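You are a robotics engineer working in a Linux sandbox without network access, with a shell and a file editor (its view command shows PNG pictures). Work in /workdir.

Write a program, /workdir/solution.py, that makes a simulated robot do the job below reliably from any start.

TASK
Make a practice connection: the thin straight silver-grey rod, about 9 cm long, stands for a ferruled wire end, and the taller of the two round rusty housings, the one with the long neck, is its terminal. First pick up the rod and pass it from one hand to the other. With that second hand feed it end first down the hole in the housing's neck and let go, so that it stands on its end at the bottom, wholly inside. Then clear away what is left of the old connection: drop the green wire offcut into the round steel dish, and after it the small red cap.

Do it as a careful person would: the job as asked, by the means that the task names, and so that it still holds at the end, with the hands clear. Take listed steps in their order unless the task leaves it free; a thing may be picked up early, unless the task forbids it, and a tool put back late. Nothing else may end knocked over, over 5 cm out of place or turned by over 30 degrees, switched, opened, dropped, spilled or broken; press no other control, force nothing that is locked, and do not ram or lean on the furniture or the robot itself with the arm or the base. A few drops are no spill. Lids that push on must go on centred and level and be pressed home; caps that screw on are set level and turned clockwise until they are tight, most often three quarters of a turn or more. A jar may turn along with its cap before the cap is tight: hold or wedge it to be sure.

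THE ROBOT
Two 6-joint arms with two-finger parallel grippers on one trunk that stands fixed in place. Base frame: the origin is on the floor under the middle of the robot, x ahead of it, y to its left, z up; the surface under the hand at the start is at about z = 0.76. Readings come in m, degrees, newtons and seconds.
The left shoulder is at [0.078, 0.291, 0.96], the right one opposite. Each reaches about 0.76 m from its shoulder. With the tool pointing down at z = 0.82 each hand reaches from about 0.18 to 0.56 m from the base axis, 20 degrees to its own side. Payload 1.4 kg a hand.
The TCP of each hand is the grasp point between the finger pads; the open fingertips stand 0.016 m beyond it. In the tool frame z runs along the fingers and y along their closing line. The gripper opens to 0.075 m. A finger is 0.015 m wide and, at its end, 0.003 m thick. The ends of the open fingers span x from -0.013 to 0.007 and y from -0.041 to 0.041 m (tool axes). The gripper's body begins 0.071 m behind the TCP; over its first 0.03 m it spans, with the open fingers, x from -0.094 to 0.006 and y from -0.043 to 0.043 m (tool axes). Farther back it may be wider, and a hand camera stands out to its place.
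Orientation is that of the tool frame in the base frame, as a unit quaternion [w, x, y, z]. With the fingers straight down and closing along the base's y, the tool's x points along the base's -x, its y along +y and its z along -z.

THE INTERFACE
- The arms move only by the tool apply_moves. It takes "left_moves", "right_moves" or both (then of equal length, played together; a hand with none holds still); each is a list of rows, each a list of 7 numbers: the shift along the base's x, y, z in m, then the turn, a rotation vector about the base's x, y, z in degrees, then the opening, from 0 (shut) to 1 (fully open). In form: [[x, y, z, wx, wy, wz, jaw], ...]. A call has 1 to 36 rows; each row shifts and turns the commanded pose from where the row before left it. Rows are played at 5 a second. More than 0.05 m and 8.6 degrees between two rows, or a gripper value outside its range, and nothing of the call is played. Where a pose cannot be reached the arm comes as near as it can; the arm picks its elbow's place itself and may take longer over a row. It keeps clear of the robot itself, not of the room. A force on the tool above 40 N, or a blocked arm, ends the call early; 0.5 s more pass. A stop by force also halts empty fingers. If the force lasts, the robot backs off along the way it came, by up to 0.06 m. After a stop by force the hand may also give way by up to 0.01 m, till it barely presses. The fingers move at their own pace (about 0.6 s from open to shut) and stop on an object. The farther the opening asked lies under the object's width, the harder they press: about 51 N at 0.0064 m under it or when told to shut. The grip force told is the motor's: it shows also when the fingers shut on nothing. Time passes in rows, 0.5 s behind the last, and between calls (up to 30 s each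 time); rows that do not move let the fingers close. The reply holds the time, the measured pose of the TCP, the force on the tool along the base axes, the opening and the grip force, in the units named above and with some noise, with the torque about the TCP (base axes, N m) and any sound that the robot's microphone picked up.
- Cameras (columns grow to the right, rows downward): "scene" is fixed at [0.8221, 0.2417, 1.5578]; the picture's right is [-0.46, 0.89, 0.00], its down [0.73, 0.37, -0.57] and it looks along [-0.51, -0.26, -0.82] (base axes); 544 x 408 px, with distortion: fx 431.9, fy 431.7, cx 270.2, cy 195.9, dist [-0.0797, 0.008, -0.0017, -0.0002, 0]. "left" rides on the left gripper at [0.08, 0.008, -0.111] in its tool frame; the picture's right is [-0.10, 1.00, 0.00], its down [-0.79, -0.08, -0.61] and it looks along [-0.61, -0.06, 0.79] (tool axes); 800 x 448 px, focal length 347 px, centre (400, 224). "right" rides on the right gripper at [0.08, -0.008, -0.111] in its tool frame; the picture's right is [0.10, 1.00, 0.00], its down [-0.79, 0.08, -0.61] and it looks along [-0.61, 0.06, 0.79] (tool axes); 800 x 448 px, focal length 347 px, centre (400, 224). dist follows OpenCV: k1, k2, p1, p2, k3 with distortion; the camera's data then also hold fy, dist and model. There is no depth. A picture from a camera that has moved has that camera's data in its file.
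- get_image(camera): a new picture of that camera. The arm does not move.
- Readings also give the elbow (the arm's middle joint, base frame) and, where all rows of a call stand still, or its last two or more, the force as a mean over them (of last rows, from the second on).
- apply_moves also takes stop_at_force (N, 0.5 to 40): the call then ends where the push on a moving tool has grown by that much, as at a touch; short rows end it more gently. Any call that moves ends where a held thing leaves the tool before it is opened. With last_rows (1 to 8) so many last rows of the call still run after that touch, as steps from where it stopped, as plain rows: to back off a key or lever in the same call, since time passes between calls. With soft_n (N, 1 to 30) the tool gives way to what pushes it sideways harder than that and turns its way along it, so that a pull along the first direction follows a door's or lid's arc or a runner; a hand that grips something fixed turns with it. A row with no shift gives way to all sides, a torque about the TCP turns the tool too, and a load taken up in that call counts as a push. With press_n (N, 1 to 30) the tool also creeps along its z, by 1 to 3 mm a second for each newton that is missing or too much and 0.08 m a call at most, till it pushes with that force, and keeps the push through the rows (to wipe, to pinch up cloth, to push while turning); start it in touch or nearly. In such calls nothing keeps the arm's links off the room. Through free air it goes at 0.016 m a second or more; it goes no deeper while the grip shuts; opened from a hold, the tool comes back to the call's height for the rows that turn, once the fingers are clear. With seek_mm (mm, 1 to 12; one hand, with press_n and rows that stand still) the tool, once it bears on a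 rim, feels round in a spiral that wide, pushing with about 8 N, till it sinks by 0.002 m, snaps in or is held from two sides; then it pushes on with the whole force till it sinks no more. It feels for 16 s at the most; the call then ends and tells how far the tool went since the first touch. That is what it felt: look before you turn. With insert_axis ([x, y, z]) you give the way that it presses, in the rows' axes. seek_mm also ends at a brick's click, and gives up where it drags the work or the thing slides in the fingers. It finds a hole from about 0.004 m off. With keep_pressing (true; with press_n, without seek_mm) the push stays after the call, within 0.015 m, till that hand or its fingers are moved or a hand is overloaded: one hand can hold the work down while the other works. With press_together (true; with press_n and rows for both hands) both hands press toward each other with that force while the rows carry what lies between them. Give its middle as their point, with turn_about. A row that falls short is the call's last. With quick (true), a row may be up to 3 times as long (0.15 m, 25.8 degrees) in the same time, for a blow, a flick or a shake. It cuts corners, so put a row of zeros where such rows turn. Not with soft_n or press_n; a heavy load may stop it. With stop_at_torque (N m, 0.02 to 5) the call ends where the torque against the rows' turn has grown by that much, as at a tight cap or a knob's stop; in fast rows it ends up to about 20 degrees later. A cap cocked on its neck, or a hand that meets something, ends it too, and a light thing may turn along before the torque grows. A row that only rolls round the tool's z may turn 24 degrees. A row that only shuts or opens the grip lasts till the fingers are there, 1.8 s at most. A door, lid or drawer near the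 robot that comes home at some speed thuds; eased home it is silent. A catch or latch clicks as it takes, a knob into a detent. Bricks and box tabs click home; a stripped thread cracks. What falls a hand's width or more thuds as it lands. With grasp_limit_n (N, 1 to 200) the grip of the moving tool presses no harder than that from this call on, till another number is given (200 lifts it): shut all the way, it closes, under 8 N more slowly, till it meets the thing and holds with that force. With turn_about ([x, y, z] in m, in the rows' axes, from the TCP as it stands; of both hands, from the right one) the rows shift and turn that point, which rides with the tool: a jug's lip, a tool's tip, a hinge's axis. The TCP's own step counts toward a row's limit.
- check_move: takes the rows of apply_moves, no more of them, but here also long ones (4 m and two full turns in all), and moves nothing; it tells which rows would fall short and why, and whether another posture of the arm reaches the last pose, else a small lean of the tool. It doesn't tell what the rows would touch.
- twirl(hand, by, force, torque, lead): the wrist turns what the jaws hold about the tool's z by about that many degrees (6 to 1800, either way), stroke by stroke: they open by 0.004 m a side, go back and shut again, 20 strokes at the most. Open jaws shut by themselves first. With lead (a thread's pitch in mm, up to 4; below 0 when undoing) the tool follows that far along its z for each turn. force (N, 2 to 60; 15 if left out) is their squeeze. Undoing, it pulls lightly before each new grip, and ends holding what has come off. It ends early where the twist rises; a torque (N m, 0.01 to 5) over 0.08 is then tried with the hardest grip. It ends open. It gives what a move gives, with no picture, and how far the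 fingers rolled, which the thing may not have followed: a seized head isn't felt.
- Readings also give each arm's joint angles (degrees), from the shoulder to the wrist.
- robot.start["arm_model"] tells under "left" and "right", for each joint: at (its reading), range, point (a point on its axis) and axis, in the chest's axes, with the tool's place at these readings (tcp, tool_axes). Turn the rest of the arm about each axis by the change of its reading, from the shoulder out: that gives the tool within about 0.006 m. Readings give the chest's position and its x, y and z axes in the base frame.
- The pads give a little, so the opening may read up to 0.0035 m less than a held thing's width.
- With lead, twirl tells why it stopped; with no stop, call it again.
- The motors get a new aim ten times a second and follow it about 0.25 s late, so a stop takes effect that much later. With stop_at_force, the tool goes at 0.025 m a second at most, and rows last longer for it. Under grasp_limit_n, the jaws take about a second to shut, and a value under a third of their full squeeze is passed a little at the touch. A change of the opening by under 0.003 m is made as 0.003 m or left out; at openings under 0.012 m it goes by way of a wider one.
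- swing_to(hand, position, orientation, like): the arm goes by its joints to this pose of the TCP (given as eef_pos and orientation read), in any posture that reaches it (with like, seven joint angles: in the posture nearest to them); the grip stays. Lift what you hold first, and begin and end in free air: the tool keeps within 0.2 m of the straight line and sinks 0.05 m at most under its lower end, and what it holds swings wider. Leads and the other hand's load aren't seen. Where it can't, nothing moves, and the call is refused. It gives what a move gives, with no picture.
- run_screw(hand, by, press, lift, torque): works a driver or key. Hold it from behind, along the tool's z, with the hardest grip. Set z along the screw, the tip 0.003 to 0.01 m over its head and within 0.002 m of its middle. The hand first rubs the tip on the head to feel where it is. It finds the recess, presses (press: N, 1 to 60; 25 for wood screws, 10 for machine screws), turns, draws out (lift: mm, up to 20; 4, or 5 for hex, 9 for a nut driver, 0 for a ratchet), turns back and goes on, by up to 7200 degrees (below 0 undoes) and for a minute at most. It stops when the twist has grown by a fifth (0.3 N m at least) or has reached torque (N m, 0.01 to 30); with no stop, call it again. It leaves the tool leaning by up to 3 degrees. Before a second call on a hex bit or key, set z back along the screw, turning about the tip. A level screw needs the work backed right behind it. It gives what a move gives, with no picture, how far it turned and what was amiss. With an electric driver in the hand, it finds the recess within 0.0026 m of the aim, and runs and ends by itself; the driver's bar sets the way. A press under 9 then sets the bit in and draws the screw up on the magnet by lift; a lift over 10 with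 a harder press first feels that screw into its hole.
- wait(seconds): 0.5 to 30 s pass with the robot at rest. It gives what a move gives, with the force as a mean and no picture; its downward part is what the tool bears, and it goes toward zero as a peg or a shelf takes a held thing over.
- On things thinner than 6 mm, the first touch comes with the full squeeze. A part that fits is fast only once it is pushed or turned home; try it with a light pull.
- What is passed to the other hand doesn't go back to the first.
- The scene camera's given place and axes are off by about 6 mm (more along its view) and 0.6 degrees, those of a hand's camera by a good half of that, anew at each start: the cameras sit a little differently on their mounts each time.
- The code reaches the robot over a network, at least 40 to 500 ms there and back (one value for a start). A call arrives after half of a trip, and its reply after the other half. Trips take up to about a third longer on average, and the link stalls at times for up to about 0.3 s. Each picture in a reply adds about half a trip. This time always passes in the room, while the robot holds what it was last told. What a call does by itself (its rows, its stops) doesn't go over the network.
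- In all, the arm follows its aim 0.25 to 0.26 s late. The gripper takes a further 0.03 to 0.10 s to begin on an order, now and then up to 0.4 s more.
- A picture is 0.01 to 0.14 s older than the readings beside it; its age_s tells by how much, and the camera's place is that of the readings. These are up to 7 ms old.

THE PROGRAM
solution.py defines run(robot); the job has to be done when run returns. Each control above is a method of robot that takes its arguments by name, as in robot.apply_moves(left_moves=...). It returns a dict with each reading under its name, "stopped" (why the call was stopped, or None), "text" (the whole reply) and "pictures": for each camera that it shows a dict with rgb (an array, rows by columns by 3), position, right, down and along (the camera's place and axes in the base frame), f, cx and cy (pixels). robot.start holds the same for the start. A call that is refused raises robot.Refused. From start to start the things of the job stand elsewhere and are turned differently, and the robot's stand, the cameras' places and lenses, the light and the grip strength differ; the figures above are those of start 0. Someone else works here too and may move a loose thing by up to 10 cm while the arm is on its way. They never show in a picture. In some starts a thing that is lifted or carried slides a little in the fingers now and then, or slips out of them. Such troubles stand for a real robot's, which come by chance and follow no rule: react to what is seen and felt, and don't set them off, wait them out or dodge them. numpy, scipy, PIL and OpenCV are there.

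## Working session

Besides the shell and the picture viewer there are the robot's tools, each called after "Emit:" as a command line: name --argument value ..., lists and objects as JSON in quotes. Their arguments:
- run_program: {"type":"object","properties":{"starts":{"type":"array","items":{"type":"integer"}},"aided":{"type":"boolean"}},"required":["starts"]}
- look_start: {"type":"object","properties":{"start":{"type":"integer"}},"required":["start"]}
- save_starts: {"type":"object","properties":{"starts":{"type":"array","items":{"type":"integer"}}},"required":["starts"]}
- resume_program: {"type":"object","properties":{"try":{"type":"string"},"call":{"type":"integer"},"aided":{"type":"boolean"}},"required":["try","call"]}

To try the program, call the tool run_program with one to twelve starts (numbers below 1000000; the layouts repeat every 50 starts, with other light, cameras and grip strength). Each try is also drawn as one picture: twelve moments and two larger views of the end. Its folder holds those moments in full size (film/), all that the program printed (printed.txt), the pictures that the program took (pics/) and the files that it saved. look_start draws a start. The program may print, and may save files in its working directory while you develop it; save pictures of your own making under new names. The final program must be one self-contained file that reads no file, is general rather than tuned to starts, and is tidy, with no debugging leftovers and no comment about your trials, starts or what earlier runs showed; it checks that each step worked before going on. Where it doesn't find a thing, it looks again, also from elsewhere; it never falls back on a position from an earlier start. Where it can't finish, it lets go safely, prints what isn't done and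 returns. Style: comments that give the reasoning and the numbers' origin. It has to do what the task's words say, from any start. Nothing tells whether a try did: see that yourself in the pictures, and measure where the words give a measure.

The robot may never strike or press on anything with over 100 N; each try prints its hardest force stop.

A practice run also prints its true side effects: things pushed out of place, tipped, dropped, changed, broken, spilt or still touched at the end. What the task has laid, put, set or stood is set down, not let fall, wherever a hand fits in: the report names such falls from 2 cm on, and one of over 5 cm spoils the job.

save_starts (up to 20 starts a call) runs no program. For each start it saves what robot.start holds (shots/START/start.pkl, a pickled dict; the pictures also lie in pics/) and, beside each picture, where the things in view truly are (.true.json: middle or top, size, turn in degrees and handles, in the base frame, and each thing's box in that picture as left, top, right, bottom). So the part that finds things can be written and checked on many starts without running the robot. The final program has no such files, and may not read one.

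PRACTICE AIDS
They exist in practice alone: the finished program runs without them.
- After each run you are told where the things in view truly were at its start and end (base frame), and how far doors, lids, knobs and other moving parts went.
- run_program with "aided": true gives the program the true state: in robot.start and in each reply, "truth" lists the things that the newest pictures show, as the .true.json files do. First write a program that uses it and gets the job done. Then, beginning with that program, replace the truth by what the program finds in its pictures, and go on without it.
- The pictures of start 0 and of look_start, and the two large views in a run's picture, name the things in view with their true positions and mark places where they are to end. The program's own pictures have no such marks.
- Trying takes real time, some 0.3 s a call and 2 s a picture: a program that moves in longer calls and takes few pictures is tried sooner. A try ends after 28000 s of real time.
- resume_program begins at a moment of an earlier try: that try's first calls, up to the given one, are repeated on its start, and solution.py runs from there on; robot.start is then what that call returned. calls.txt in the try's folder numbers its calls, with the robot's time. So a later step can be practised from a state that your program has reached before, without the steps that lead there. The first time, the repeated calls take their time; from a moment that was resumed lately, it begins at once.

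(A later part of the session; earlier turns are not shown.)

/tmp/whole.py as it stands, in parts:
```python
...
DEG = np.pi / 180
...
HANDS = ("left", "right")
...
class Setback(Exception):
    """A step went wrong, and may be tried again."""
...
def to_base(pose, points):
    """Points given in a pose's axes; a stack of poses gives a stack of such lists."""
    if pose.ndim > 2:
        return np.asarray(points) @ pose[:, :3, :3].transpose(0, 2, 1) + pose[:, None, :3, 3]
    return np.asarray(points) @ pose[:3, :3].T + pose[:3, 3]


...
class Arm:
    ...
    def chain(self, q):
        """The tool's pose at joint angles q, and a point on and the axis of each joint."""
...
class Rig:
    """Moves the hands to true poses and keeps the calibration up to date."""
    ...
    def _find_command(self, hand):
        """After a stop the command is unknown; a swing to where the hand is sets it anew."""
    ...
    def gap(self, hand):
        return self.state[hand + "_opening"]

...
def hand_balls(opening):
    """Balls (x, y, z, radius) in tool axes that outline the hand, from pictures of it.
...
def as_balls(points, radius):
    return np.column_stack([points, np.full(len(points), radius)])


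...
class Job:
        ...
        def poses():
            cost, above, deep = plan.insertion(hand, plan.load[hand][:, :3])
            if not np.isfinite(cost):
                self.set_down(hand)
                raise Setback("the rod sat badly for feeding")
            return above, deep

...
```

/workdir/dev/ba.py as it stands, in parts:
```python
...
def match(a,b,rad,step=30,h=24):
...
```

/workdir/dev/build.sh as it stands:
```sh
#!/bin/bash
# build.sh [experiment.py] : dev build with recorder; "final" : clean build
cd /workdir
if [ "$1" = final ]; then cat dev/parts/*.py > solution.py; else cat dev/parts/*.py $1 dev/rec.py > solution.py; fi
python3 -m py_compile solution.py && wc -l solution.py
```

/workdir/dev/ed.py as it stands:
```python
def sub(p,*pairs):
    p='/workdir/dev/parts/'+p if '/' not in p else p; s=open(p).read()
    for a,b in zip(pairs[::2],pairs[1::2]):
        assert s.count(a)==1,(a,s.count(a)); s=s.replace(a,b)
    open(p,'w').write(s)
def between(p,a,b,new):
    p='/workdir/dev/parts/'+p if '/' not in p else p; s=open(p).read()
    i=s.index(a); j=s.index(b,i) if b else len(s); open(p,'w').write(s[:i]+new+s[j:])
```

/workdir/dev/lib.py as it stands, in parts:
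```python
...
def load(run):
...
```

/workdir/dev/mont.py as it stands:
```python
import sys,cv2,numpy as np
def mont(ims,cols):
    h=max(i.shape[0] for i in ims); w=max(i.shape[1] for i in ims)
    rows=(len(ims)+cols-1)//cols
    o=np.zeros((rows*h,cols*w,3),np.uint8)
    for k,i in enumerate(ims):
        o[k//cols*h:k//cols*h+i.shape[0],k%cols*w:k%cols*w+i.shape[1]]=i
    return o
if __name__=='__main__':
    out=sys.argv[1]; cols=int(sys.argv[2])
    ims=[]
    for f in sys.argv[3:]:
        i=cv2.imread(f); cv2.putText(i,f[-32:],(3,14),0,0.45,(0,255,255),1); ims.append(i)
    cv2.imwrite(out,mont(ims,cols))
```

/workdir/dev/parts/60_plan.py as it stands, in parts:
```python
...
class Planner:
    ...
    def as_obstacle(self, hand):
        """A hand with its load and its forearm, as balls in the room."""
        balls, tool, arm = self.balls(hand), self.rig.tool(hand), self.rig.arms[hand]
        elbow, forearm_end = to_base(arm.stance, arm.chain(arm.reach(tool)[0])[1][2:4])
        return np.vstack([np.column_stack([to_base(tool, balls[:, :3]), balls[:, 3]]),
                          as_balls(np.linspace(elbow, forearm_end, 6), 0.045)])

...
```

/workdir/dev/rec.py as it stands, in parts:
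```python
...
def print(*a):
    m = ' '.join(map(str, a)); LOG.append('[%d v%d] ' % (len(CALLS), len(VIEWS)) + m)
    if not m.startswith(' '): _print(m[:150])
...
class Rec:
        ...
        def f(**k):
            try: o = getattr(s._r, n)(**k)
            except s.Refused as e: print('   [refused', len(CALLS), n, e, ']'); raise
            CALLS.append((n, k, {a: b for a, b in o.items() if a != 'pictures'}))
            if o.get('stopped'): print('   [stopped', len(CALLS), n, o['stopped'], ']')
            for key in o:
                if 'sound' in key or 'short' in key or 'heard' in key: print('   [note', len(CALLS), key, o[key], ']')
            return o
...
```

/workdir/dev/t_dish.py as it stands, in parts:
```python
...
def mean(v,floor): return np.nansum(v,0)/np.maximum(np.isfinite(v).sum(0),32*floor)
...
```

Emit:
run_program --starts '[117,219,320,1421,2522,3623,47724,58825,69926,701027,811128,921229]'

```text
start 117: the program ran to its end; ended at 286 s after 151 calls; force stops 0; side effects: none; picture: runs/012_start117/film.png
truly, at the start (base frame, m): welding rod stub middle [0.373, -0.261, 0.762], turned 178.0 degrees; tall housing bush top [0.56, -0.05, 0.76], turned -115.0 degrees; green wire offcut middle [0.555, 0.085, 0.762], turned 69.0 degrees; steel parts dish middle [0.358, -0.041, 0.781], turned 85.0 degrees; red thread cap middle [0.35, -0.16, 0.768], turned -55.0 degrees; nut middle [0.374, -0.083, 0.778], turned 85.0 degrees; nut middle [0.36, -0.021, 0.778], turned 85.0 degrees; tall bearing housing middle [0.56, -0.05, 0.819], turned -90.0 degrees; yellow cold chisel middle [0.621, -0.235, 0.771], turned 62.0 degrees
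truly, at the end (base frame, m): green wire offcut middle [0.356, -0.063, 0.776], turned 91.0 degrees; steel parts dish middle [0.358, -0.041, 0.781], turned 85.0 degrees; red thread cap middle [0.395, -0.024, 0.782], turned 34.0 degrees; nut middle [0.374, -0.083, 0.778], turned 85.0 degrees; nut middle [0.36, -0.021, 0.778], turned 85.0 degrees; short bearing housing middle [0.605, 0.361, 0.794], turned -43.0 degrees; yellow cold chisel middle [0.621, -0.235, 0.771], turned 62.0 degrees; lattice gate middle [0.476, -0.686, 1.183], turned to 0.0 degrees (shut 32.0, open -35.0)
truly, parts that move: lattice gate turns from 32 (shut) to -35 (open) degrees: 0 at the start, 0 to 0 on the way, 0 at the end
Done.
[real s 332 pictures 37 ]

start 219: the program ran to its end; ended at 316 s after 163 calls; force stops 0; side effects: none; picture: runs/012_start219/film.png
truly, at the start (base frame, m): welding rod stub middle [0.377, -0.111, 0.762], turned -154.0 degrees; green wire offcut middle [0.63, 0.134, 0.762], turned 176.0 degrees; steel parts dish middle [0.371, 0.11, 0.781], turned 160.0 degrees; red thread cap middle [0.447, -0.068, 0.768], turned 10.0 degrees; nut middle [0.352, 0.117, 0.778], turned 160.0 degrees; nut middle [0.415, 0.115, 0.778], turned 160.0 degrees; tall bearing housing middle [0.56, 0.0, 0.819], turned -90.0 degrees; yellow cold chisel middle [0.621, -0.185, 0.771], turned 62.0 degrees
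truly, at the end (base frame, m): tall housing bush top [0.56, 0.0, 0.76], turned -115.0 degrees; green wire offcut middle [0.389, 0.114, 0.776], turned -165.0 degrees; steel parts dish middle [0.371, 0.11, 0.781], turned 160.0 degrees; red thread cap middle [0.346, 0.078, 0.782], turned 87.0 degrees; nut middle [0.352, 0.117, 0.778], turned 160.0 degrees; nut middle [0.415, 0.115, 0.778], turned 160.0 degrees; lattice gate middle [0.477, -0.636, 1.183], turned to 0.0 degrees (shut 32.0, open -35.0); short bearing housing middle [0.605, 0.411, 0.794], turned -43.0 degrees; slatted gate leaf middle [0.364, -0.691, 1.186], turned to 0.0 degrees (shut 0.0, open 170.0); yellow cold chisel middle [0.621, -0.185, 0.771], turned 62.0 degrees
truly, parts that move: lattice gate turns from 32 (shut) to -35 (open) degrees: 0 at the start, 0 to 0 on the way, 0 at the end; slatted gate leaf turns from 0 (shut) to 170 (open) degrees: 0 at the start, 0 to 0 on the way, 0 at the end
Done.
[real s 343 pictures 37 ]

start 320: the program ran to its end; ended at 287 s after 160 calls; force stops 0; side effects: none; picture: runs/012_start320/film.png
truly, at the start (base frame, m): welding rod stub middle [0.448, -0.091, 0.762], turned -156.0 degrees; green wire offcut middle [0.529, 0.181, 0.762], turned 157.0 degrees; steel parts dish middle [0.38, 0.13, 0.781], turned -20.0 degrees; red thread cap middle [0.314, -0.048, 0.768], turned 37.0 degrees; nut middle [0.336, 0.125, 0.778], turned -20.0 degrees; nut middle [0.399, 0.123, 0.778], turned -20.0 degrees; slatted gate leaf middle [0.364, -0.641, 1.186], turned to 0.0 degrees (shut 0.0, open 170.0); lattice gate middle [0.476, -0.586, 1.183], turned to 0.0 degrees (shut 32.0, open -35.0); tall bearing housing middle [0.56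, 0.05, 0.819], turned -90.0 degrees; rusty wire offcut middle [0.611, -0.485, 0.761], turned -112.0 degrees; swarf crumb middle [0.615, -0.459, 0.762], turned 10.0 degrees; rusty wire offcut middle [0.628, -0.514, 0.761], turned -134.0 degrees; steel wire offcut middle [0.646, -0.473, 0.761], turned -167.0 degrees; rusty wire offcut middle [0.658, -0.479, 0.761], turned -146.0 degrees
truly, at the end (base frame, m): tall housing bush top [0.56, 0.05, 0.76], turned -115.0 degrees; green wire offcut middle [0.385, 0.132, 0.776], turned 143.0 degrees; steel parts dish middle [0.38, 0.13, 0.781], turned -20.0 degrees; red thread cap middle [0.348, 0.159, 0.782], turned 48.0 degrees; nut middle [0.336, 0.125, 0.778], turned -20.0 degrees; nut middle [0.399, 0.123, 0.778], turned -20.0 degrees; slatted gate leaf middle [0.364, -0.641, 1.186], turned to 0.0 degrees (shut 0.0, open 170.0); lattice gate middle [0.476, -0.586, 1.183], turned to 0.0 degrees (shut 32.0, open -35.0); short bearing housing middle [0.605, 0.461, 0.794], turned -43.0 degrees
truly, parts that move: slatted gate leaf turns from 0 (shut) to 170 (open) degrees: 0 at the start, 0 to 0 on the way, 0 at the end; lattice gate turns from 32 (shut) to -35 (open) degrees: 0 at the start, 0 to 0 on the way, 0 at the end
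Done.
[real s 321 pictures 38 ]

start 1421: the program ran to its end; ended at 306 s after 162 calls; force stops 0; side effects: none; picture: runs/012_start1421/film.png
truly, at the start (base frame, m): welding rod stub middle [0.455, -0.122, 0.762], turned -90.0 degrees; tall housing bush top [0.56, 0.0, 0.76], turned -115.0 degrees; green wire offcut middle [0.485, 0.267, 0.762], turned 102.0 degrees; steel parts dish middle [0.335, 0.118, 0.781], turned 109.0 degrees; red thread cap middle [0.372, -0.036, 0.768], turned -114.0 degrees; nut middle [0.329, 0.137, 0.778], turned 109.0 degrees; nut middle [0.367, 0.086, 0.778], turned 109.0 degrees; tall bearing housing middle [0.56, 0.0, 0.819], turned -90.0 degrees; yellow cold chisel middle [0.621, -0.185, 0.771], turned 62.0 degrees; rust flake middle [0.672, 0.089, 0.761], turned 178.0 degrees; brass slug middle [0.653, -0.301, 0.761], turned -90.0 degrees
truly, at the end (base frame, m): tall housing bush top [0.56, 0.0, 0.76], turned -115.0 degrees; green wire offcut middle [0.336, 0.098, 0.776], turned 104.0 degrees; steel parts dish middle [0.335, 0.118, 0.781], turned 109.0 degrees; red thread cap middle [0.363, 0.136, 0.782], turned -30.0 degrees; nut middle [0.329, 0.137, 0.778], turned 109.0 degrees; nut middle [0.367, 0.086, 0.778], turned 109.0 degrees; short bearing housing middle [0.605, 0.411, 0.794], turned -43.0 degrees; lattice gate middle [0.476, -0.636, 1.183], turned to 0.0 degrees (shut 32.0, open -35.0); slatted gate leaf middle [0.364, -0.691, 1.186], turned to 0.0 degrees (shut 0.0, open 170.0); yellow cold chisel middle [0.621, -0.185, 0.771], turned 62.0 degrees
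truly, parts that move: lattice gate turns from 32 (shut) to -35 (open) degrees: 0 at the start, 0 to 0 on the way, 0 at the end; slatted gate leaf turns from 0 (shut) to 170 (open) degrees: 0 at the start, 0 to 0 on the way, 0 at the end
Done.
[real s 335 pictures 37 ]

start 2522: the program ran to its end; ended at 341 s after 158 calls; force stops 0; side effects: none; picture: runs/012_start2522/film.png
truly, at the start (base frame, m): welding rod stub middle [0.446, -0.234, 0.762], turned -22.0 degrees; green wire offcut middle [0.56, 0.173, 0.762], turned 62.0 degrees; steel parts dish middle [0.381, 0.14, 0.781], turned 107.0 degrees; red thread cap middle [0.405, -0.107, 0.768], turned -13.0 degrees; nut middle [0.375, 0.159, 0.778], turned 107.0 degrees; nut middle [0.412, 0.108, 0.778], turned 107.0 degrees; tall bearing housing middle [0.56, 0.0, 0.819], turned -90.0 degrees; yellow cold chisel middle [0.621, -0.185, 0.771], turned 62.0 degrees
truly, at the end (base frame, m): tall housing bush top [0.56, 0.0, 0.76], turned -115.0 degrees; green wire offcut middle [0.372, 0.136, 0.776], turned -115.0 degrees; steel parts dish middle [0.381, 0.14, 0.781], turned 107.0 degrees; red thread cap middle [0.413, 0.167, 0.782], turned -88.0 degrees; nut middle [0.375, 0.159, 0.778], turned 107.0 degrees; nut middle [0.412, 0.108, 0.778], turned 107.0 degrees; lattice gate middle [0.476, -0.636, 1.183], turned to 0.0 degrees (shut 32.0, open -35.0); short bearing housing middle [0.605, 0.411, 0.794], turned -43.0 degrees; slatted gate leaf middle [0.364, -0.691, 1.186], turned to 0.0 degrees (shut 0.0, open 170.0); yellow cold chisel middle [0.621, -0.185, 0.771], turned 62.0 degrees
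truly, parts that move: lattice gate turns from 32 (shut) to -35 (open) degrees: 0 at the start, 0 to 0 on the way, 0 at the end; slatted gate leaf turns from 0 (shut) to 170 (open) degrees: 0 at the start, 0 to 0 on the way, 0 at the end
Done.
[real s 370 pictures 38 ]

start 3623: the program ran to its end; ended at 294 s after 161 calls; force stops 0; side effects: none; picture: runs/012_start3623/film.png
truly, at the start (base frame, m): welding rod stub middle [0.36, -0.197, 0.762], turned 30.0 degrees; green wire offcut middle [0.618, 0.086, 0.762], turned 68.0 degrees; steel parts dish middle [0.368, 0.048, 0.781], turned -10.0 degrees; red thread cap middle [0.433, -0.158, 0.768], turned -125.0 degrees; nut middle [0.325, 0.035, 0.778], turned -10.0 degrees; nut middle [0.388, 0.045, 0.778], turned -10.0 degrees; tall bearing housing middle [0.56, -0.05, 0.819], turned -90.0 degrees; yellow cold chisel middle [0.621, -0.235, 0.771], turned 62.0 degrees
truly, at the end (base frame, m): tall housing bush top [0.56, -0.05, 0.76], turned -115.0 degrees; green wire offcut middle [0.347, 0.05, 0.776], turned 7.0 degrees; steel parts dish middle [0.368, 0.048, 0.781], turned -10.0 degrees; red thread cap middle [0.386, 0.074, 0.782], turned -95.0 degrees; nut middle [0.325, 0.035, 0.778], turned -10.0 degrees; nut middle [0.388, 0.045, 0.778], turned -10.0 degrees; short bearing housing middle [0.605, 0.361, 0.794], turned -43.0 degrees; yellow cold chisel middle [0.621, -0.235, 0.771], turned 62.0 degrees; lattice gate middle [0.476, -0.686, 1.183], turned to 0.0 degrees (shut 32.0, open -35.0)
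truly, parts that move: lattice gate turns from 32 (shut) to -35 (open) degrees: 0 at the start, 0 to 0 on the way, 0 at the end; slatted gate leaf turns from 0 (shut) to 170 (open) degrees: 0 at the start, 0 to 0 on the way, 0 at the end
Done.
[real s 330 pictures 37 ]

start 47724: the program ran to its end; ended at 302 s after 168 calls; force stops 0; side effects: none; picture: runs/012_start47724/film.png
truly, at the start (base frame, m): welding rod stub middle [0.409, -0.079, 0.762], turned -133.0 degrees; green wire offcut middle [0.637, 0.241, 0.762], turned -96.0 degrees; steel parts dish middle [0.39, 0.207, 0.781], turned 172.0 degrees; red thread cap middle [0.419, -0.01, 0.768], turned -171.0 degrees; nut middle [0.37, 0.21, 0.778], turned 172.0 degrees; nut middle [0.432, 0.221, 0.778], turned 172.0 degrees; slatted gate leaf middle [0.364, -0.641, 1.186], turned to 0.0 degrees (shut 0.0, open 170.0); lattice gate middle [0.476, -0.586, 1.183], turned to 0.0 degrees (shut 32.0, open -35.0); tall bearing housing middle [0.56, 0.05, 0.819], turned -90.0 degrees; swarf crumb middle [0.605, -0.51, 0.762], turned 60.0 degrees; swarf crumb middle [0.615, -0.459, 0.762], turned 10.0 degrees; rusty wire offcut middle [0.611, -0.485, 0.761], turned -112.0 degrees; rusty wire offcut middle [0.628, -0.514, 0.761], turned -134.0 degrees; steel wire offcut middle [0.646, -0.473, 0.761], turned -167.0 degrees; rusty wire offcut middle [0.658, -0.479, 0.761], turned -146.0 degrees
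truly, at the end (base frame, m): tall housing bush top [0.56, 0.05, 0.76], turned -115.0 degrees; green wire offcut middle [0.415, 0.215, 0.776], turned -154.0 degrees; steel parts dish middle [0.39, 0.207, 0.781], turned 172.0 degrees; red thread cap middle [0.381, 0.178, 0.782], turned -107.0 degrees; nut middle [0.37, 0.21, 0.778], turned 172.0 degrees; nut middle [0.432, 0.221, 0.778], turned 172.0 degrees; slatted gate leaf middle [0.364, -0.641, 1.186], turned to 0.0 degrees (shut 0.0, open 170.0); lattice gate middle [0.476, -0.586, 1.183], turned to 0.0 degrees (shut 32.0, open -35.0); short bearing housing middle [0.605, 0.461, 0.794], turned -43.0 degrees
truly, parts that move: slatted gate leaf turns from 0 (shut) to 170 (open) degrees: 0 at the start, 0 to 0 on the way, 0 at the end; lattice gate turns from 32 (shut) to -35 (open) degrees: 0 at the start, 0 to 0 on the way, 0 at the end
Setback: the left arm stopped: a pose was out of its reach.
Done.
[real s 332 pictures 37 ]

start 58825: the program ran to its end; ended at 349 s after 156 calls; force stops 0; side effects: none; picture: runs/012_start58825/film.png
truly, at the start (base frame, m): welding rod stub middle [0.502, -0.079, 0.762], turned 15.0 degrees; green wire offcut middle [0.472, 0.3, 0.762], turned 20.0 degrees; steel parts dish middle [0.348, 0.132, 0.781], turned -178.0 degrees; red thread cap middle [0.387, -0.012, 0.768], turned -63.0 degrees; nut middle [0.328, 0.131, 0.778], turned -178.0 degrees; nut middle [0.387, 0.154, 0.778], turned -178.0 degrees; slatted gate leaf middle [0.364, -0.641, 1.186], turned to 0.0 degrees (shut 0.0, open 170.0); lattice gate middle [0.476, -0.586, 1.183], turned to 0.0 degrees (shut 32.0, open -35.0); tall bearing housing middle [0.56, 0.05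, 0.819], turned -90.0 degrees; swarf crumb middle [0.615, -0.459, 0.762], turned 10.0 degrees; swarf crumb middle [0.605, -0.51, 0.762], turned 60.0 degrees; rusty wire offcut middle [0.611, -0.485, 0.761], turned -112.0 degrees; rusty wire offcut middle [0.628, -0.514, 0.761], turned -134.0 degrees; steel wire offcut middle [0.646, -0.473, 0.761], turned -167.0 degrees; rusty wire offcut middle [0.658, -0.479, 0.761], turned -146.0 degrees
truly, at the end (base frame, m): tall housing bush top [0.56, 0.05, 0.76], turned -115.0 degrees; green wire offcut middle [0.342, 0.132, 0.776], turned 20.0 degrees; steel parts dish middle [0.348, 0.132, 0.781], turned -178.0 degrees; red thread cap middle [0.374, 0.111, 0.782], turned -55.0 degrees; nut middle [0.328, 0.131, 0.778], turned -178.0 degrees; nut middle [0.387, 0.154, 0.778], turned -178.0 degrees; slatted gate leaf middle [0.364, -0.641, 1.186], turned to 0.0 degrees (shut 0.0, open 170.0); lattice gate middle [0.476, -0.586, 1.183], turned to 0.0 degrees (shut 32.0, open -35.0); short bearing housing middle [0.605, 0.461, 0.794], turned -43.0 degrees; swarf crumb middle [0.615, -0.459, 0.762], turned 10.0 degrees
truly, parts that move: slatted gate leaf turns from 0 (shut) to 170 (open) degrees: 0 at the start, 0 to 0 on the way, 0 at the end; lattice gate turns from 32 (shut) to -35 (open) degrees: 0 at the start, 0 to 0 on the way, 0 at the end
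Done.
[real s 364 pictures 37 ]

start 69926: the program ran to its end; ended at 369 s after 177 calls; force stops 0; side effects: none; picture: runs/012_start69926/film.png
truly, at the start (base frame, m): welding rod stub middle [0.436, -0.157, 0.762], turned 38.0 degrees; tall housing bush top [0.56, 0.05, 0.76], turned -115.0 degrees; green wire offcut middle [0.581, 0.189, 0.762], turned -69.0 degrees; steel parts dish middle [0.338, 0.148, 0.781], turned 26.0 degrees; red thread cap middle [0.389, -0.074, 0.768], turned -133.0 degrees; nut middle [0.311, 0.112, 0.778], turned 26.0 degrees; nut middle [0.356, 0.157, 0.778], turned 26.0 degrees; slatted gate leaf middle [0.364, -0.641, 1.186], turned to 0.0 degrees (shut 0.0, open 170.0); lattice gate middle [0.476, -0.586, 1.183], turned to 0.0 degrees (shut 32.0, open -35.0); tall bearing housing middle [0.56, 0.05, 0.819], turned -90.0 degrees; rusty wire offcut middle [0.611, -0.485, 0.761], turned -112.0 degrees; swarf crumb middle [0.615, -0.459, 0.762], turned 10.0 degrees; rusty wire offcut middle [0.628, -0.514, 0.761], turned -134.0 degrees
truly, at the end (base frame, m): tall housing bush top [0.56, 0.05, 0.76], turned -115.0 degrees; green wire offcut middle [0.337, 0.149, 0.776], turned -142.0 degrees; steel parts dish middle [0.338, 0.148, 0.781], turned 26.0 degrees; red thread cap middle [0.366, 0.185, 0.782], turned 152.0 degrees; nut middle [0.356, 0.157, 0.778], turned 26.0 degrees; nut middle [0.311, 0.112, 0.778], turned 26.0 degrees; slatted gate leaf middle [0.364, -0.641, 1.186], turned to 0.0 degrees (shut 0.0, open 170.0); lattice gate middle [0.476, -0.586, 1.183], turned to 0.0 degrees (shut 32.0, open -35.0); short bearing housing middle [0.605, 0.461, 0.794], turned -43.0 degrees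; swarf crumb middle [0.615, -0.459, 0.762], turned 10.0 degrees
truly, parts that move: slatted gate leaf turns from 0 (shut) to 170 (open) degrees: 0 at the start, 0 to 0 on the way, 0 at the end; lattice gate turns from 32 (shut) to -35 (open) degrees: 0 at the start, 0 to 0 on the way, 0 at the end
Done.
[real s 379 pictures 42 ]

start 701027: the program ran to its end; ended at 293 s after 167 calls; force stops 0; side effects: none; picture: runs/012_start701027/film.png
truly, at the start (base frame, m): welding rod stub middle [0.432, -0.204, 0.762], turned -125.0 degrees; green wire offcut middle [0.491, 0.275, 0.762], turned 62.0 degrees; steel parts dish middle [0.317, 0.156, 0.781], turned 0.0 degrees; red thread cap middle [0.372, -0.026, 0.768], turned -93.0 degrees; nut middle [0.337, 0.156, 0.778], turned 0.0 degrees; nut middle [0.277, 0.136, 0.778], turned 0.0 degrees; slatted gate leaf middle [0.364, -0.641, 1.186], turned to 0.0 degrees (shut 0.0, open 170.0); lattice gate middle [0.476, -0.586, 1.183], turned to 0.0 degrees (shut 32.0, open -35.0); tall bearing housing middle [0.56, 0.05, 0.819], turned -90.0 degrees; short bearing housing middle [0.605, 0.461, 0.794], turned -43.0 degrees; rusty wire offcut middle [0.611, -0.485, 0.761], turned -112.0 degrees
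truly, at the end (base frame, m): tall housing bush top [0.56, 0.05, 0.76], turned -115.0 degrees; green wire offcut middle [0.294, 0.157, 0.776], turned 17.0 degrees; steel parts dish middle [0.317, 0.156, 0.781], turned 0.0 degrees; red thread cap middle [0.338, 0.187, 0.782], turned -141.0 degrees; nut middle [0.337, 0.156, 0.778], turned 0.0 degrees; nut middle [0.277, 0.136, 0.778], turned 0.0 degrees; slatted gate leaf middle [0.364, -0.641, 1.186], turned to 0.0 degrees (shut 0.0, open 170.0); lattice gate middle [0.476, -0.586, 1.183], turned to 0.0 degrees (shut 32.0, open -35.0); short bearing housing middle [0.605, 0.461, 0.794], turned -43.0 degrees; swarf crumb middle [0.615, -0.459, 0.762], turned 10.0 degrees
truly, parts that move: slatted gate leaf turns from 0 (shut) to 170 (open) degrees: 0 at the start, 0 to 0 on the way, 0 at the end; lattice gate turns from 32 (shut) to -35 (open) degrees: 0 at the start, 0 to 0 on the way, 0 at the end
Done.
[real s 326 pictures 39 ]

start 811128: the program ran to its end; ended at 336 s after 165 calls; force stops 0; side effects: none; picture: runs/012_start811128/film.png
truly, at the start (base frame, m): welding rod stub middle [0.566, -0.204, 0.762], turned -64.0 degrees; green wire offcut middle [0.653, 0.272, 0.762], turned 88.0 degrees; steel parts dish middle [0.422, 0.147, 0.781], turned -22.0 degrees; red thread cap middle [0.497, -0.013, 0.768], turned -99.0 degrees; nut middle [0.377, 0.143, 0.778], turned -22.0 degrees; nut middle [0.441, 0.14, 0.778], turned -22.0 degrees; slatted gate leaf middle [0.414, -0.641, 1.186], turned to 0.0 degrees (shut 0.0, open 170.0); lattice gate middle [0.526, -0.586, 1.183], turned to 0.0 degrees (shut 32.0, open -35.0); tall bearing housing middle [0.61, 0.05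, 0.819], turned -90.0 degrees
truly, at the end (base frame, m): tall housing bush top [0.61, 0.05, 0.76], turned -115.0 degrees; green wire offcut middle [0.429, 0.137, 0.776], turned 140.0 degrees; steel parts dish middle [0.422, 0.147, 0.781], turned -22.0 degrees; red thread cap middle [0.403, 0.18, 0.782], turned -95.0 degrees; nut middle [0.377, 0.143, 0.778], turned -22.0 degrees; nut middle [0.441, 0.14, 0.778], turned -22.0 degrees; slatted gate leaf middle [0.414, -0.641, 1.186], turned to 0.0 degrees (shut 0.0, open 170.0); lattice gate middle [0.526, -0.586, 1.183], turned to 0.0 degrees (shut 32.0, open -35.0)
truly, parts that move: slatted gate leaf turns from 0 (shut) to 170 (open) degrees: 0 at the start, 0 to 0 on the way, 0 at the end; lattice gate turns from 32 (shut) to -35 (open) degrees: 0 at the start, 0 to 0 on the way, 0 at the end
Done.
[real s 368 pictures 38 ]

start 921229: the program ran to its end; ended at 367 s after 158 calls; force stops 0; side effects: none; picture: runs/012_start921229/film.png
truly, at the start (base frame, m): welding rod stub middle [0.534, -0.186, 0.762], turned -101.0 degrees; green wire offcut middle [0.571, 0.278, 0.762], turned 17.0 degrees; steel parts dish middle [0.396, 0.176, 0.781], turned -98.0 degrees; red thread cap middle [0.361, 0.03, 0.768], turned -6.0 degrees; nut middle [0.393, 0.156, 0.778], turned -98.0 degrees; nut middle [0.382, 0.218, 0.778], turned -98.0 degrees; slatted gate leaf middle [0.364, -0.641, 1.186], turned to 0.0 degrees (shut 0.0, open 170.0); lattice gate middle [0.476, -0.586, 1.183], turned to 0.0 degrees (shut 32.0, open -35.0); tall bearing housing middle [0.56, 0.05, 0.819], turned -90.0 degrees; swarf crumb middle [0.615, -0.459, 0.762], turned 10.0 degrees; swarf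 crumb middle [0.605, -0.51, 0.762], turned 60.0 degrees; rusty wire offcut middle [0.611, -0.485, 0.761], turned -112.0 degrees; rusty wire offcut middle [0.628, -0.514, 0.761], turned -134.0 degrees; steel wire offcut middle [0.646, -0.473, 0.761], turned -167.0 degrees; rusty wire offcut middle [0.658, -0.479, 0.761], turned -146.0 degrees
truly, at the end (base frame, m): tall housing bush top [0.56, 0.05, 0.76], turned -115.0 degrees; green wire offcut middle [0.395, 0.196, 0.776], turned -89.0 degrees; steel parts dish middle [0.396, 0.176, 0.781], turned -98.0 degrees; red thread cap middle [0.424, 0.156, 0.782], turned -2.0 degrees; nut middle [0.382, 0.218, 0.778], turned -98.0 degrees; nut middle [0.393, 0.156, 0.778], turned -98.0 degrees; slatted gate leaf middle [0.364, -0.641, 1.186], turned to 0.0 degrees (shut 0.0, open 170.0); lattice gate middle [0.476, -0.586, 1.183], turned to 0.0 degrees (shut 32.0, open -35.0); short bearing housing middle [0.605, 0.461, 0.794], turned -43.0 degrees; swarf crumb middle [0.615, -0.459, 0.762], turned 10.0 degrees
truly, parts that move: slatted gate leaf turns from 0 (shut) to 170 (open) degrees: 0 at the start, 0 to 0 on the way, 0 at the end; lattice gate turns from 32 (shut) to -35 (open) degrees: 0 at the start, 0 to 0 on the way, 0 at the end
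Done.
[real s 374 pictures 37 ]
```

```bash
cd /workdir; for r in runs/012_*; do echo $r; grep -h "pick\|inspect\|hand_over" $r/trace.txt | sed -e 's/^\[[^]]*\] //' -e 's/ h-\?[0-9]* s-\?[0-9]* t/ t/' -e 's/ gap/ g/' | tr -s ' ' | cut -c1-110; done | head -90; grep -h "bore left\|bore right" runs/012_*/trace.txt | cut -c1-70
```

```text
runs/012_start117
pick: rod right p[ 0.386 -0.263 0.813] t-0 m44 root [-31.6 0. 13.5] tip [55.4 -0. 13.5] g 0.0029
inspect: right root [-29.9 0. 15.6] tip [55. 0. 12.6] g 0.0029
hand_over: root [-7.3 0. 1. ] tip [47.4 0. 66. ] g 0.0038
inspect: left root [-9.7 0. -0.8] tip [47.4 0. 62.3] g 0.0038
pick: green wire left p[0.552 0.092 0.815] t18 m14 root [35.1 -8.1 3.8] tip [-39.9 -14.5 28.1] g 0.0031
pick: red cap right p[ 0.345 -0.164 0.815] t-4 m46 root [ 1. 0. 11.8] tip [ 1. 0. 11.8] g 0.0311
runs/012_start1421
pick: rod right p[ 0.453 -0.115 0.811] t-0 m29 root [-31.6 -0. 13.5] tip [55.4 0. 13.5] g 0.0028
inspect: right root [-31. 0. 13.5] tip [54. 0. 13.5] g 0.0028
hand_over: root [-4. 0. 1.6] tip [45. 0. 71.] g 0.0031
inspect: left root [-2.9 0. 1.8] tip [46.1 0. 71.2] g 0.0031
pick: green wire left p[0.487 0.272 0.814] t6 m35 root [-36.5 -13.3 17.6] tip [40.3 -8.9 9.5] g 0.0034
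pick: red cap left p[ 0.372 -0.039 0.818] t6 m27 root [ 1. -0. 12.1] tip [ 1. -0. 12.1] g 0.031
runs/012_start219
pick: rod right p[ 0.387 -0.104 0.812] t2 m38 root [-30.8 -0. 15.5] tip [54.1 0. 11. ] g 0.0029
inspect: right root [-29.9 0. 15.1] tip [55. 0. 10.7] g 0.0029
hand_over: root [-4.7 0. 2.4] tip [44.4 0. 71.8] g 0.0031
inspect: left root [-4. 0. 3.8] tip [45.1 0. 73.2] g 0.0031
pick: green wire left p[0.618 0.131 0.813] t40 m12 root [-16.7 4. 31.5] tip [ 42.9 22.7 -16.8] g 0.0032
pick: red cap left p[ 0.444 -0.067 0.823] t18 m12 root [ 1.2 0. 13.2] tip [ 1.2 0. 13.2] g 0.0311
runs/012_start2522
pick: rod right p[ 0.455 -0.235 0.813] t3 m41 root [-30.8 0. 15.5] tip [54.1 -0. 11. ] g 0.0029
inspect: right root [-28.9 0. 15.6] tip [55.9 0. 9.7] g 0.0029
hand_over: root [-4.3 -0. 2. ] tip [44.4 -0. 71.7] g 0.0034
inspect: left root [-4.1 0. 3.8] tip [45.8 0. 72.6] g 0.0034
pick: green wire left p[0.566 0.182 0.813] t15 m12 root [-36. -12.7 24.4] tip [40.1 -9.1 4. ] g 0.0032
pick: red cap left p[ 0.403 -0.101 0.815] t17 m17 root [ 1.2 0. 13.2] tip [ 1.2 0. 13.2] g 0.0312
runs/012_start320
pick: rod right p[ 0.455 -0.087 0.812] t2 m26 root [-31.5 -0. 15.5] tip [55.4 0. 11. ] g 0.0029
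inspect: right root [-31.6 0. 18.4] tip [53.1 0. 11. ] g 0.0029
hand_over: root [-2. 0. 1.6] tip [40.5 0. 75.2] g 0.0032
inspect: left root [-1.4 0. 2.3] tip [41.1 0. 76. ] g 0.0032
pick: green wire left p[0.519 0.193 0.814] t3 m24 root [40.5 -8.8 11.2] tip [-37.3 -13.4 15.3] g 0.0032
pick: red cap left p[ 0.314 -0.044 0.82 ] t6 m36 root [ 1. -0. 12.1] tip [ 1. -0. 12.1] g 0.031
runs/012_start3623
pick: rod right p[ 0.371 -0.19 0.812] t-0 m48 root [-30.9 0. 13.5] tip [54.1 0. 13.5] g 0.003
inspect: right root [-30.9 0. 15.6] tip [54. 0. 12.6] g 0.003
hand_over: root [-5.3 -0. 2.1] tip [43.1 -0. 72. ] g 0.0033
inspect: left root [-2. 0. 1.2] tip [46.5 0. 71. ] g 0.003
pick: green wire left p[0.611 0.104 0.811] t33 m36 root [28.2 -6. -1.3] tip [-37.3 -17.3 41.3] g 0.003
pick: red cap right p[ 0.433 -0.156 0.815] t2 m43 root [ 1. -0. 11.8] tip [ 1. -0. 11.8] g 0.0312
runs/012_start47724
pick: rod right p[ 0.412 -0.074 0.813] t3 m35 root [-36.9 0. 15.8] tip [49.9 -0. 11.2] g 0.0028
inspect: right root [-33.8 0. 16.9] tip [51. 0. 11.] g 0.0028
hand_over: root [-3.5 0. 1.1] tip [39. 0. 74.7] g 0.0032
inspect: left root [-3.3 0. 1.1] tip [39.3 0. 74.7] g 0.0032
pick: green wire left p[0.625 0.238 0.813] t36 m45 root [30.9 11.3 -5. ] tip [-32.8 11.2 41.3] g 0.0032
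pick: red cap left p[ 0.421 -0.009 0.817] t6 m28 root [ 1. -0. 12.1] tip [ 1. -0. 12.1] g 0.0313
runs/012_start58825
pick: rod right p[ 0.506 -0.079 0.813] t9 m14 root [-35.4 0. 20.2] tip [48.5 -0. 6.9] g 0.0029
inspect: right root [-34.1 0. 20.7] tip [49.6 0. 6. ] g 0.0029
hand_over: root [-5. -0. 2.8] tip [43.6 -0. 72.5] g 0.0032
inspect: left root [-2.5 0. 4. ] tip [46.1 0. 73.7] g 0.0032
pick: green wire left p[0.482 0.299 0.814] t0 m31 root [-37.2 -13.2 13. ] tip [40.5 -9. 13. ] g 0.0032
pick: red cap left p[ 0.385 -0.011 0.815] t5 m27 root [ 1. -0. 12.1] tip [ 1. -0. 12.1] g 0.0313
runs/012_start69926
pick: rod right p[ 0.448 -0.152 0.813] t3 m30 root [-30. 0. 15.4] tip [52.9 -0. 11.1] g 0.0028
inspect: right root [-29. 0. 13.5] tip [56. 0. 10.6] g 0.0028
hand_over: root [-5.9 -0. 0.8] tip [42.9 -0. 70.5] g 0.0032
inspect: left root [-3.8 0. 0. ] tip [43.7 0. 70.5] g 0.0032
pick: green wire left p[0.576 0.183 0.813] t20 m14 root [-35.1 8.5 29. ] tip [37.7 13.3 1. ] g 0.0032
pick: red cap left p[ 0.388 -0.075 0.826] t13 m17 root [ 1. 0. 12.7] tip [ 1. 0. 12.7] g 0.0312
runs/012_start701027
pick: rod right p[ 0.436 -0.197 0.813] t-0 m37 root [-30.9 -0. 13.5] tip [54.1 0. 13.5] g 0.0027
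inspect: right root [-31. 0. 15.1] tip [54. 0. 13.6] g 0.0027
hand_over: root [-4.9 0. 0.9] tip [37.1 0. 74.8] g 0.0032
inspect: left root [-3.9 0. 1.5] tip [36.9 0. 76.1] g 0.0032
pick: green wire left p[0.492 0.28 0.814] t3 m30 root [40.7 -9.5 11.2] tip [-37.6 -13.2 15.3] g 0.0031
pick: red cap left p[ 0.367 -0.024 0.814] t5 m31 root [ 1. -0. 12.1] tip [ 1. -0. 12.1] g 0.0311
runs/012_start811128
pick: rod right p[ 0.564 -0.187 0.814] t-16 m11 root [-30.7 0. 6.3] tip [52.4 0. 28.5] g 0.0026
inspect: right root [-26. 0. 8.4] tip [55.3 0. 33.3] g 0.0026
hand_over: root [-6.5 0. 2.6] tip [48.2 0. 67.6] g 0.0033
inspect: left root [-4.2 0. 2.6] tip [48.2 0. 69.5] g 0.003
pick: green wire left p[0.651 0.285 0.812] t33 m16 root [36.2 -8.7 -6.4] tip [-29.8 -13.5 36.4] g 0.003
pick: red cap left p[ 0.496 -0.007 0.818] t21 m20 root [ 1.3 -0. 13.4] tip [ 1.3 -0. 13.4] g 0.0311
runs/012_start921229
pick: rod right p[ 0.539 -0.177 0.814] t-0 m15 root [-31.6 -0. 13.5] tip [55.4 -0. 13.5] g 0.0029
inspect: right root [-30. 0. 13.] tip [55. 0. 14.4] g 0.0029
hand_over: root [-2.1 0. 0.1] tip [40.7 0. 73.6] g 0.0031
inspect: left root [-0.9 0. 3.2] tip [41.9 0. 76.7] g 0.0031
pick: green wire left p[0.579 0.279 0.814] t-0 m13 root [32.6 10.3 13. ] tip [-39.9 8.5 13. ] g 0.0031
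pick: red cap left p[0.36 0.027 0.819] t3 m35 root [ 1. 0. 11.8] tip [ 1. 0. 11.8] g 0.0315
[93 v25]   bore left True 13.549991287341129 0.7342243
[97 v25]   bore left True 13.33162579846099 1.4871995
[101 v25]   bore left True 18.60922801984467 1.0901616
[96 v25]   bore left True 13.193944699991064 0.83297086
[94 v25]   bore left True 17.926711118117925 1.0122623
[100 v25]   bore left True 12.030099263779467 1.7696261
[105 v25]   bore left True 17.342087320589403 0.64509916
[98 v25]   bore left True 12.96350345285237 0.7084141
[98 v25]   bore left True 13.01448537739912 0.24274755
[101 v26]   bore left True 14.167054757828042 0.2178917
[105 v27]   bore left True 16.600749737919188 0.30474186
[110 v28]   bore right True 15.714688814663628 0.2269845
[114 v29]   bore right True 20.33854676659554 0.7508521
[99 v25]   bore left True 13.208572615779149 0.44731855
[99 v25]   bore left True 11.273768164408978 1.1955209
[95 v25]   bore left True 17.359973959001184 0.96193075
```

```bash
cd /workdir && python3 - <<'E'
import pickle,glob,re
from collections import Counter
C=Counter()
for r in sorted(glob.glob('runs/01[012]_*')):
    D=pickle.load(open(r+'/log.pkl','rb'))
    for i,(n,k,o) in enumerate(D['calls']):
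        for l in o['text'].split('\n'):
            if not re.match(r'(time|left_|right_|chest|left joints|right joints)',l):
                C[re.sub(r'[-\d.]+','#',l)[:150]]+=1
                if 'out of reach' in l and '012' in r: print(r,i,l, o['left_eef_pos'],o['left_joint angles'],o['right_eef_pos'])
for k,v in C.most_common(): print(v,k)
E
grep -B3 -A3 Setback runs/012_start47724/trace.txt
```

```text
runs/012_start47724 52 left hand out of reach, approached as far as the arm can: row 16 (row 16: the arm would meet the other arm; short by 0.01 m and 0.0 degrees) [0.3436, 0.0057, 0.9668] [54.2, 22.9, 0.0, 81.5, 61.8, 121.7, 52.6] [0.3961, -0.0078, 0.8638]
1236 taken
2 left hand out of reach, approached as far as the arm can: row # (row #: the arm would meet the other arm; short by # m and # degrees)
[49 t94 v16] grip: right to 0.000 f200: gap 0.0028 force 56.9 z -0.0003
[50 t96 v16] pick: rod right p[ 0.412 -0.074  0.813] h47 s-0 t3 m35 root [-36.9   0.   15.8] tip [49.9 -0.  11.2] gap 0.0028
[50 t96 v16] meeting: 1.6 p[0.382 0.007 0.844] h-68 s-21 t-46 m19 wanted [-3.5  0.   1.6] [39.   0.  75.3]
[54 v16] Setback: the left arm stopped: a pose was out of its reach.
[56 t118 v16] meeting: 1.6 p[0.382 0.007 0.844] h-68 s-21 t-46 m19 wanted [-3.5  0.   1.6] [39.   0.  75.3]
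[66 t129 v19] inspect: right root [-33.8   0.   16.9] tip [51.  0. 11.] gap 0.0028
[66 t129 v19] taking: 0.2 p[0.373 0.05  0.872] h33 s-39 t8 m39
```

```bash
cd /workdir/dev && python3 - <<'E'
from lib import *
for r,i in (('011_start4',52),('012_start47724',52)):
    D=load(r); o=D['calls'][i][2]; B={}
    for h in HANDS:
        q=np.delete(o[h+'_joint angles'],2)*DEG; t,p,_=D['arms'][h].chain(q); b=hand_balls(o[h+'_opening'])
        B[h]=np.vstack([np.column_stack([to_base(t,b[:,:3]),b[:,3]]),as_balls(np.linspace(p[2],p[3],6),.045),as_balls(np.linspace(p[1],p[2],6),.045)]); B[h+'l']=np.vstack([b,np.zeros((12,4))])
    g=np.linalg.norm(B['left'][:,None,:3]-B['right'][:,:3],axis=-1)-B['left'][:,3:]-B['right'][:,3]
    for k in np.argsort(g.ravel())[:4]:
        a,b=np.unravel_index(k,g.shape); print(r,g[a,b].round(3),a-len(g),B['leftl'][a],b-len(g),B['rightl'][b])
    rows=D['calls'][i][1]['left_moves']; print(len(rows), np.array(rows)[12:].round(3))
E
```

```text
011_start4 0.016 -15 [-0.044  0.    -0.166  0.075] -14 [ 0.085  0.    -0.118  0.03 ]
011_start4 0.052 -24 [-0.078  0.    -0.08   0.024] -14 [ 0.085  0.    -0.118  0.03 ]
011_start4 0.052 -16 [-0.044  0.    -0.115  0.04 ] -14 [ 0.085  0.    -0.118  0.03 ]
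011_start4 0.053 -23 [-0.078  0.03  -0.08   0.024] -14 [ 0.085  0.    -0.118  0.03 ]
29 [[ 0.006 -0.009 -0.004  1.975 -3.568 -1.903  1.   ]
 [ 0.006 -0.01  -0.004  1.347 -4.188 -1.564  1.   ]
 [ 0.006 -0.011 -0.004  0.627 -4.692 -1.208  1.   ]
 [ 0.006 -0.012 -0.004 -0.156 -5.064 -0.841  1.   ]
 [ 0.005 -0.013 -0.002 -1.425 -5.897 -0.453  1.   ]
 [ 0.005 -0.014 -0.004 -1.818 -5.362 -0.075  1.   ]
 [ 0.005 -0.015 -0.004 -2.608 -5.31   0.276  1.   ]
 [ 0.004 -0.015 -0.004 -3.345 -5.136  0.607  1.   ]
 [ 0.004 -0.015 -0.003 -4.009 -4.864  0.91   1.   ]
 [ 0.004 -0.015 -0.002 -4.588 -4.515  1.178  1.   ]
 [ 0.004 -0.016 -0.002 -5.463 -3.608  1.347  1.   ]
 [ 0.005 -0.015  0.    -5.352 -3.589  1.611  1.   ]
 [ 0.008 -0.017  0.005 -6.187 -3.619  1.725  1.   ]
 [ 0.006 -0.013  0.003 -5.701 -2.615  1.779  1.   ]
 [ 0.008 -0.008  0.005 -5.69  -2.204  2.463  1.   ]
 [ 0.007 -0.01   0.006 -5.579 -1.826  1.749  1.   ]
 [ 0.007 -0.008  0.007 -5.386 -1.457  1.663  1.   ]]
012_start47724 0.051 -87 [-0.004 -0.041  0.015  0.   ] -19 [-0.012 -0.03  -0.08   0.024]
012_start47724 0.053 -83 [-0.009 -0.041  0.01   0.   ] -19 [-0.012 -0.03  -0.08   0.024]
012_start47724 0.055 -79 [-0.013 -0.042  0.005  0.   ] -19 [-0.012 -0.03  -0.08   0.024]
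012_start47724 0.055 -89 [ 0.007 -0.041  0.015  0.   ] -19 [-0.012 -0.03  -0.08   0.024]
17 [[-0.004 -0.031 -0.011 -0.35  -1.775 -0.151  1.   ]
 [-0.006 -0.026 -0.012 -0.078 -1.231 -0.189  1.   ]
 [-0.006 -0.019 -0.013  0.331 -0.637 -0.186  1.   ]
 [-0.004 -0.011 -0.014  0.82   0.005 -0.14   1.   ]
 [-0.002 -0.003 -0.013  1.32   0.695 -0.056  1.   ]]
```

```bash
cd /workdir/dev && python3 - <<'E'
from ed import *
sub('60_plan.py','''        """A hand with its load and its forearm, as balls in the room."""
        balls, tool, arm = self.balls(hand), self.rig.tool(hand), self.rig.arms[hand]
''','''        """A hand with its load and its forearm, as balls in the room."""
        balls, tool, arm = self.balls(hand), self.rig.tool(hand), self.rig.arms[hand]
        # The robot itself halts an arm some centimetres short of the other gripper's body.
        balls[balls[:, 3] > 0.02, 3] += 0.02
''')
E
cat > inject.py <<'E'


# ======== dev only: imitate slips by opening the jaws part way through a move
import traceback as _tb
JOBS = []; _jinit = Job.__init__
def _ji(self, robot):
    self_seed = int(abs(robot.start['left_eef_pos'][0] * 1e4 + robot.start['right_eef_pos'][1] * 1e8)); self.rng = np.random.default_rng(self_seed + SEED)
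    self.budget = {k: self.rng.integers(*v) for k, v in STAGES.items()}; _jinit(self, robot); JOBS.append(self)
Job.__init__ = _ji
SEED = 0
STAGES = dict(giver=(3, 40), second=(1, 50), wire=(3, 40), cap=(3, 40))
_play0 = Rig._play
def _play(self, hand, poses, **options):
    job = JOBS[0] if JOBS else None
    if job is None or job.plan is None or options or not len(job.plan.load[hand]): return _play0(self, hand, poses, **options)
    names = [f.name for f in _tb.extract_stack()]
    stage = ('second' if job.second else 'giver') if 'connect' in names else 'wire' if len(job.plan.load[hand]) > 1 else 'cap'
    left = job.budget.get(stage)
    if left is None: return _play0(self, hand, poses)
    if left >= len(poses):
        job.budget[stage] -= len(poses); return _play0(self, hand, poses)
    del job.budget[stage]
    if left: _play0(self, hand, poses[:left])
    at = to_base(self.tool(hand), job.plan.load[hand][:, :3].mean(0))
    self.opening[hand] = self.gap(hand) + 0.02; _play0(self, hand, [self.commanded[hand]] * 3)
    self.opening[hand] = 0; _play0(self, hand, [self.commanded[hand]])
    self._find_command(hand)
    raise Setback(f"INJECTED slip of {stage} at {at.round(3)}")
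Rig._play = _play
E
./build.sh dev/inject.py; python3 t_meet.py 0 5 9 18 24 28 | cut -c1-200
```

```text
1829 solution.py
0 r g0.3 a35 meet 1.5 p[0.396 0.007 0.841] h-71 s11 t-46 m22 take 0.4 p[0.371 0.046 0.87 ] h44 s-44 t25 m30 v47 0.1s 15@131 13@-162 16@48 15@-131 13@162 16@-48
5 r g3.5 a40 meet 1.4 p[ 0.313 -0.004  0.869] h64 s14 t46 m45 take 0.3 p[0.336 0.049 0.875] h52 s-29 t-33 m48 v32 0.1s 15@169 19@114 19@-159 18@-171 22@-103 18@-171
9 r g0.3 a50 meet 2.4 p[ 0.395 -0.007  0.868] h-8 s29 t-14 m33 take 0.7 p[0.344 0.006 0.875] h-165 s43 t-19 m13 v20 0.1s 18@171 22@103 18@171 15@-169 19@-114 19@159
18 r g0.5 a45 meet 1.8 p[ 0.43  -0.057  0.827] h-8 s29 t-17 m26 take 0.6 p[ 0.378 -0.044  0.835] h-165 s43 t-24 m14 v20 0.1s 15@131 19@-159 19@99 15@-131 19@159 19@-99
24 r g0.6 a30 meet 1.5 p[0.382 0.004 0.841] h-68 s-21 t-43 m17 take 0.2 p[0.372 0.048 0.871] h39 s-38 t3 m43 v31 0.1s 15@154 16@63 16@-123 18@-129 19@174 19@-99
28 r g1.0 a40 meet 1.5 p[ 0.431 -0.007  0.827] h-8 s29 t-20 m14 take 0.6 p[0.377 0.005 0.834] h-163 s48 t-27 m15 v21 0.1s 15@169 19@114 19@-159 18@-171 22@-103 18@-171
```

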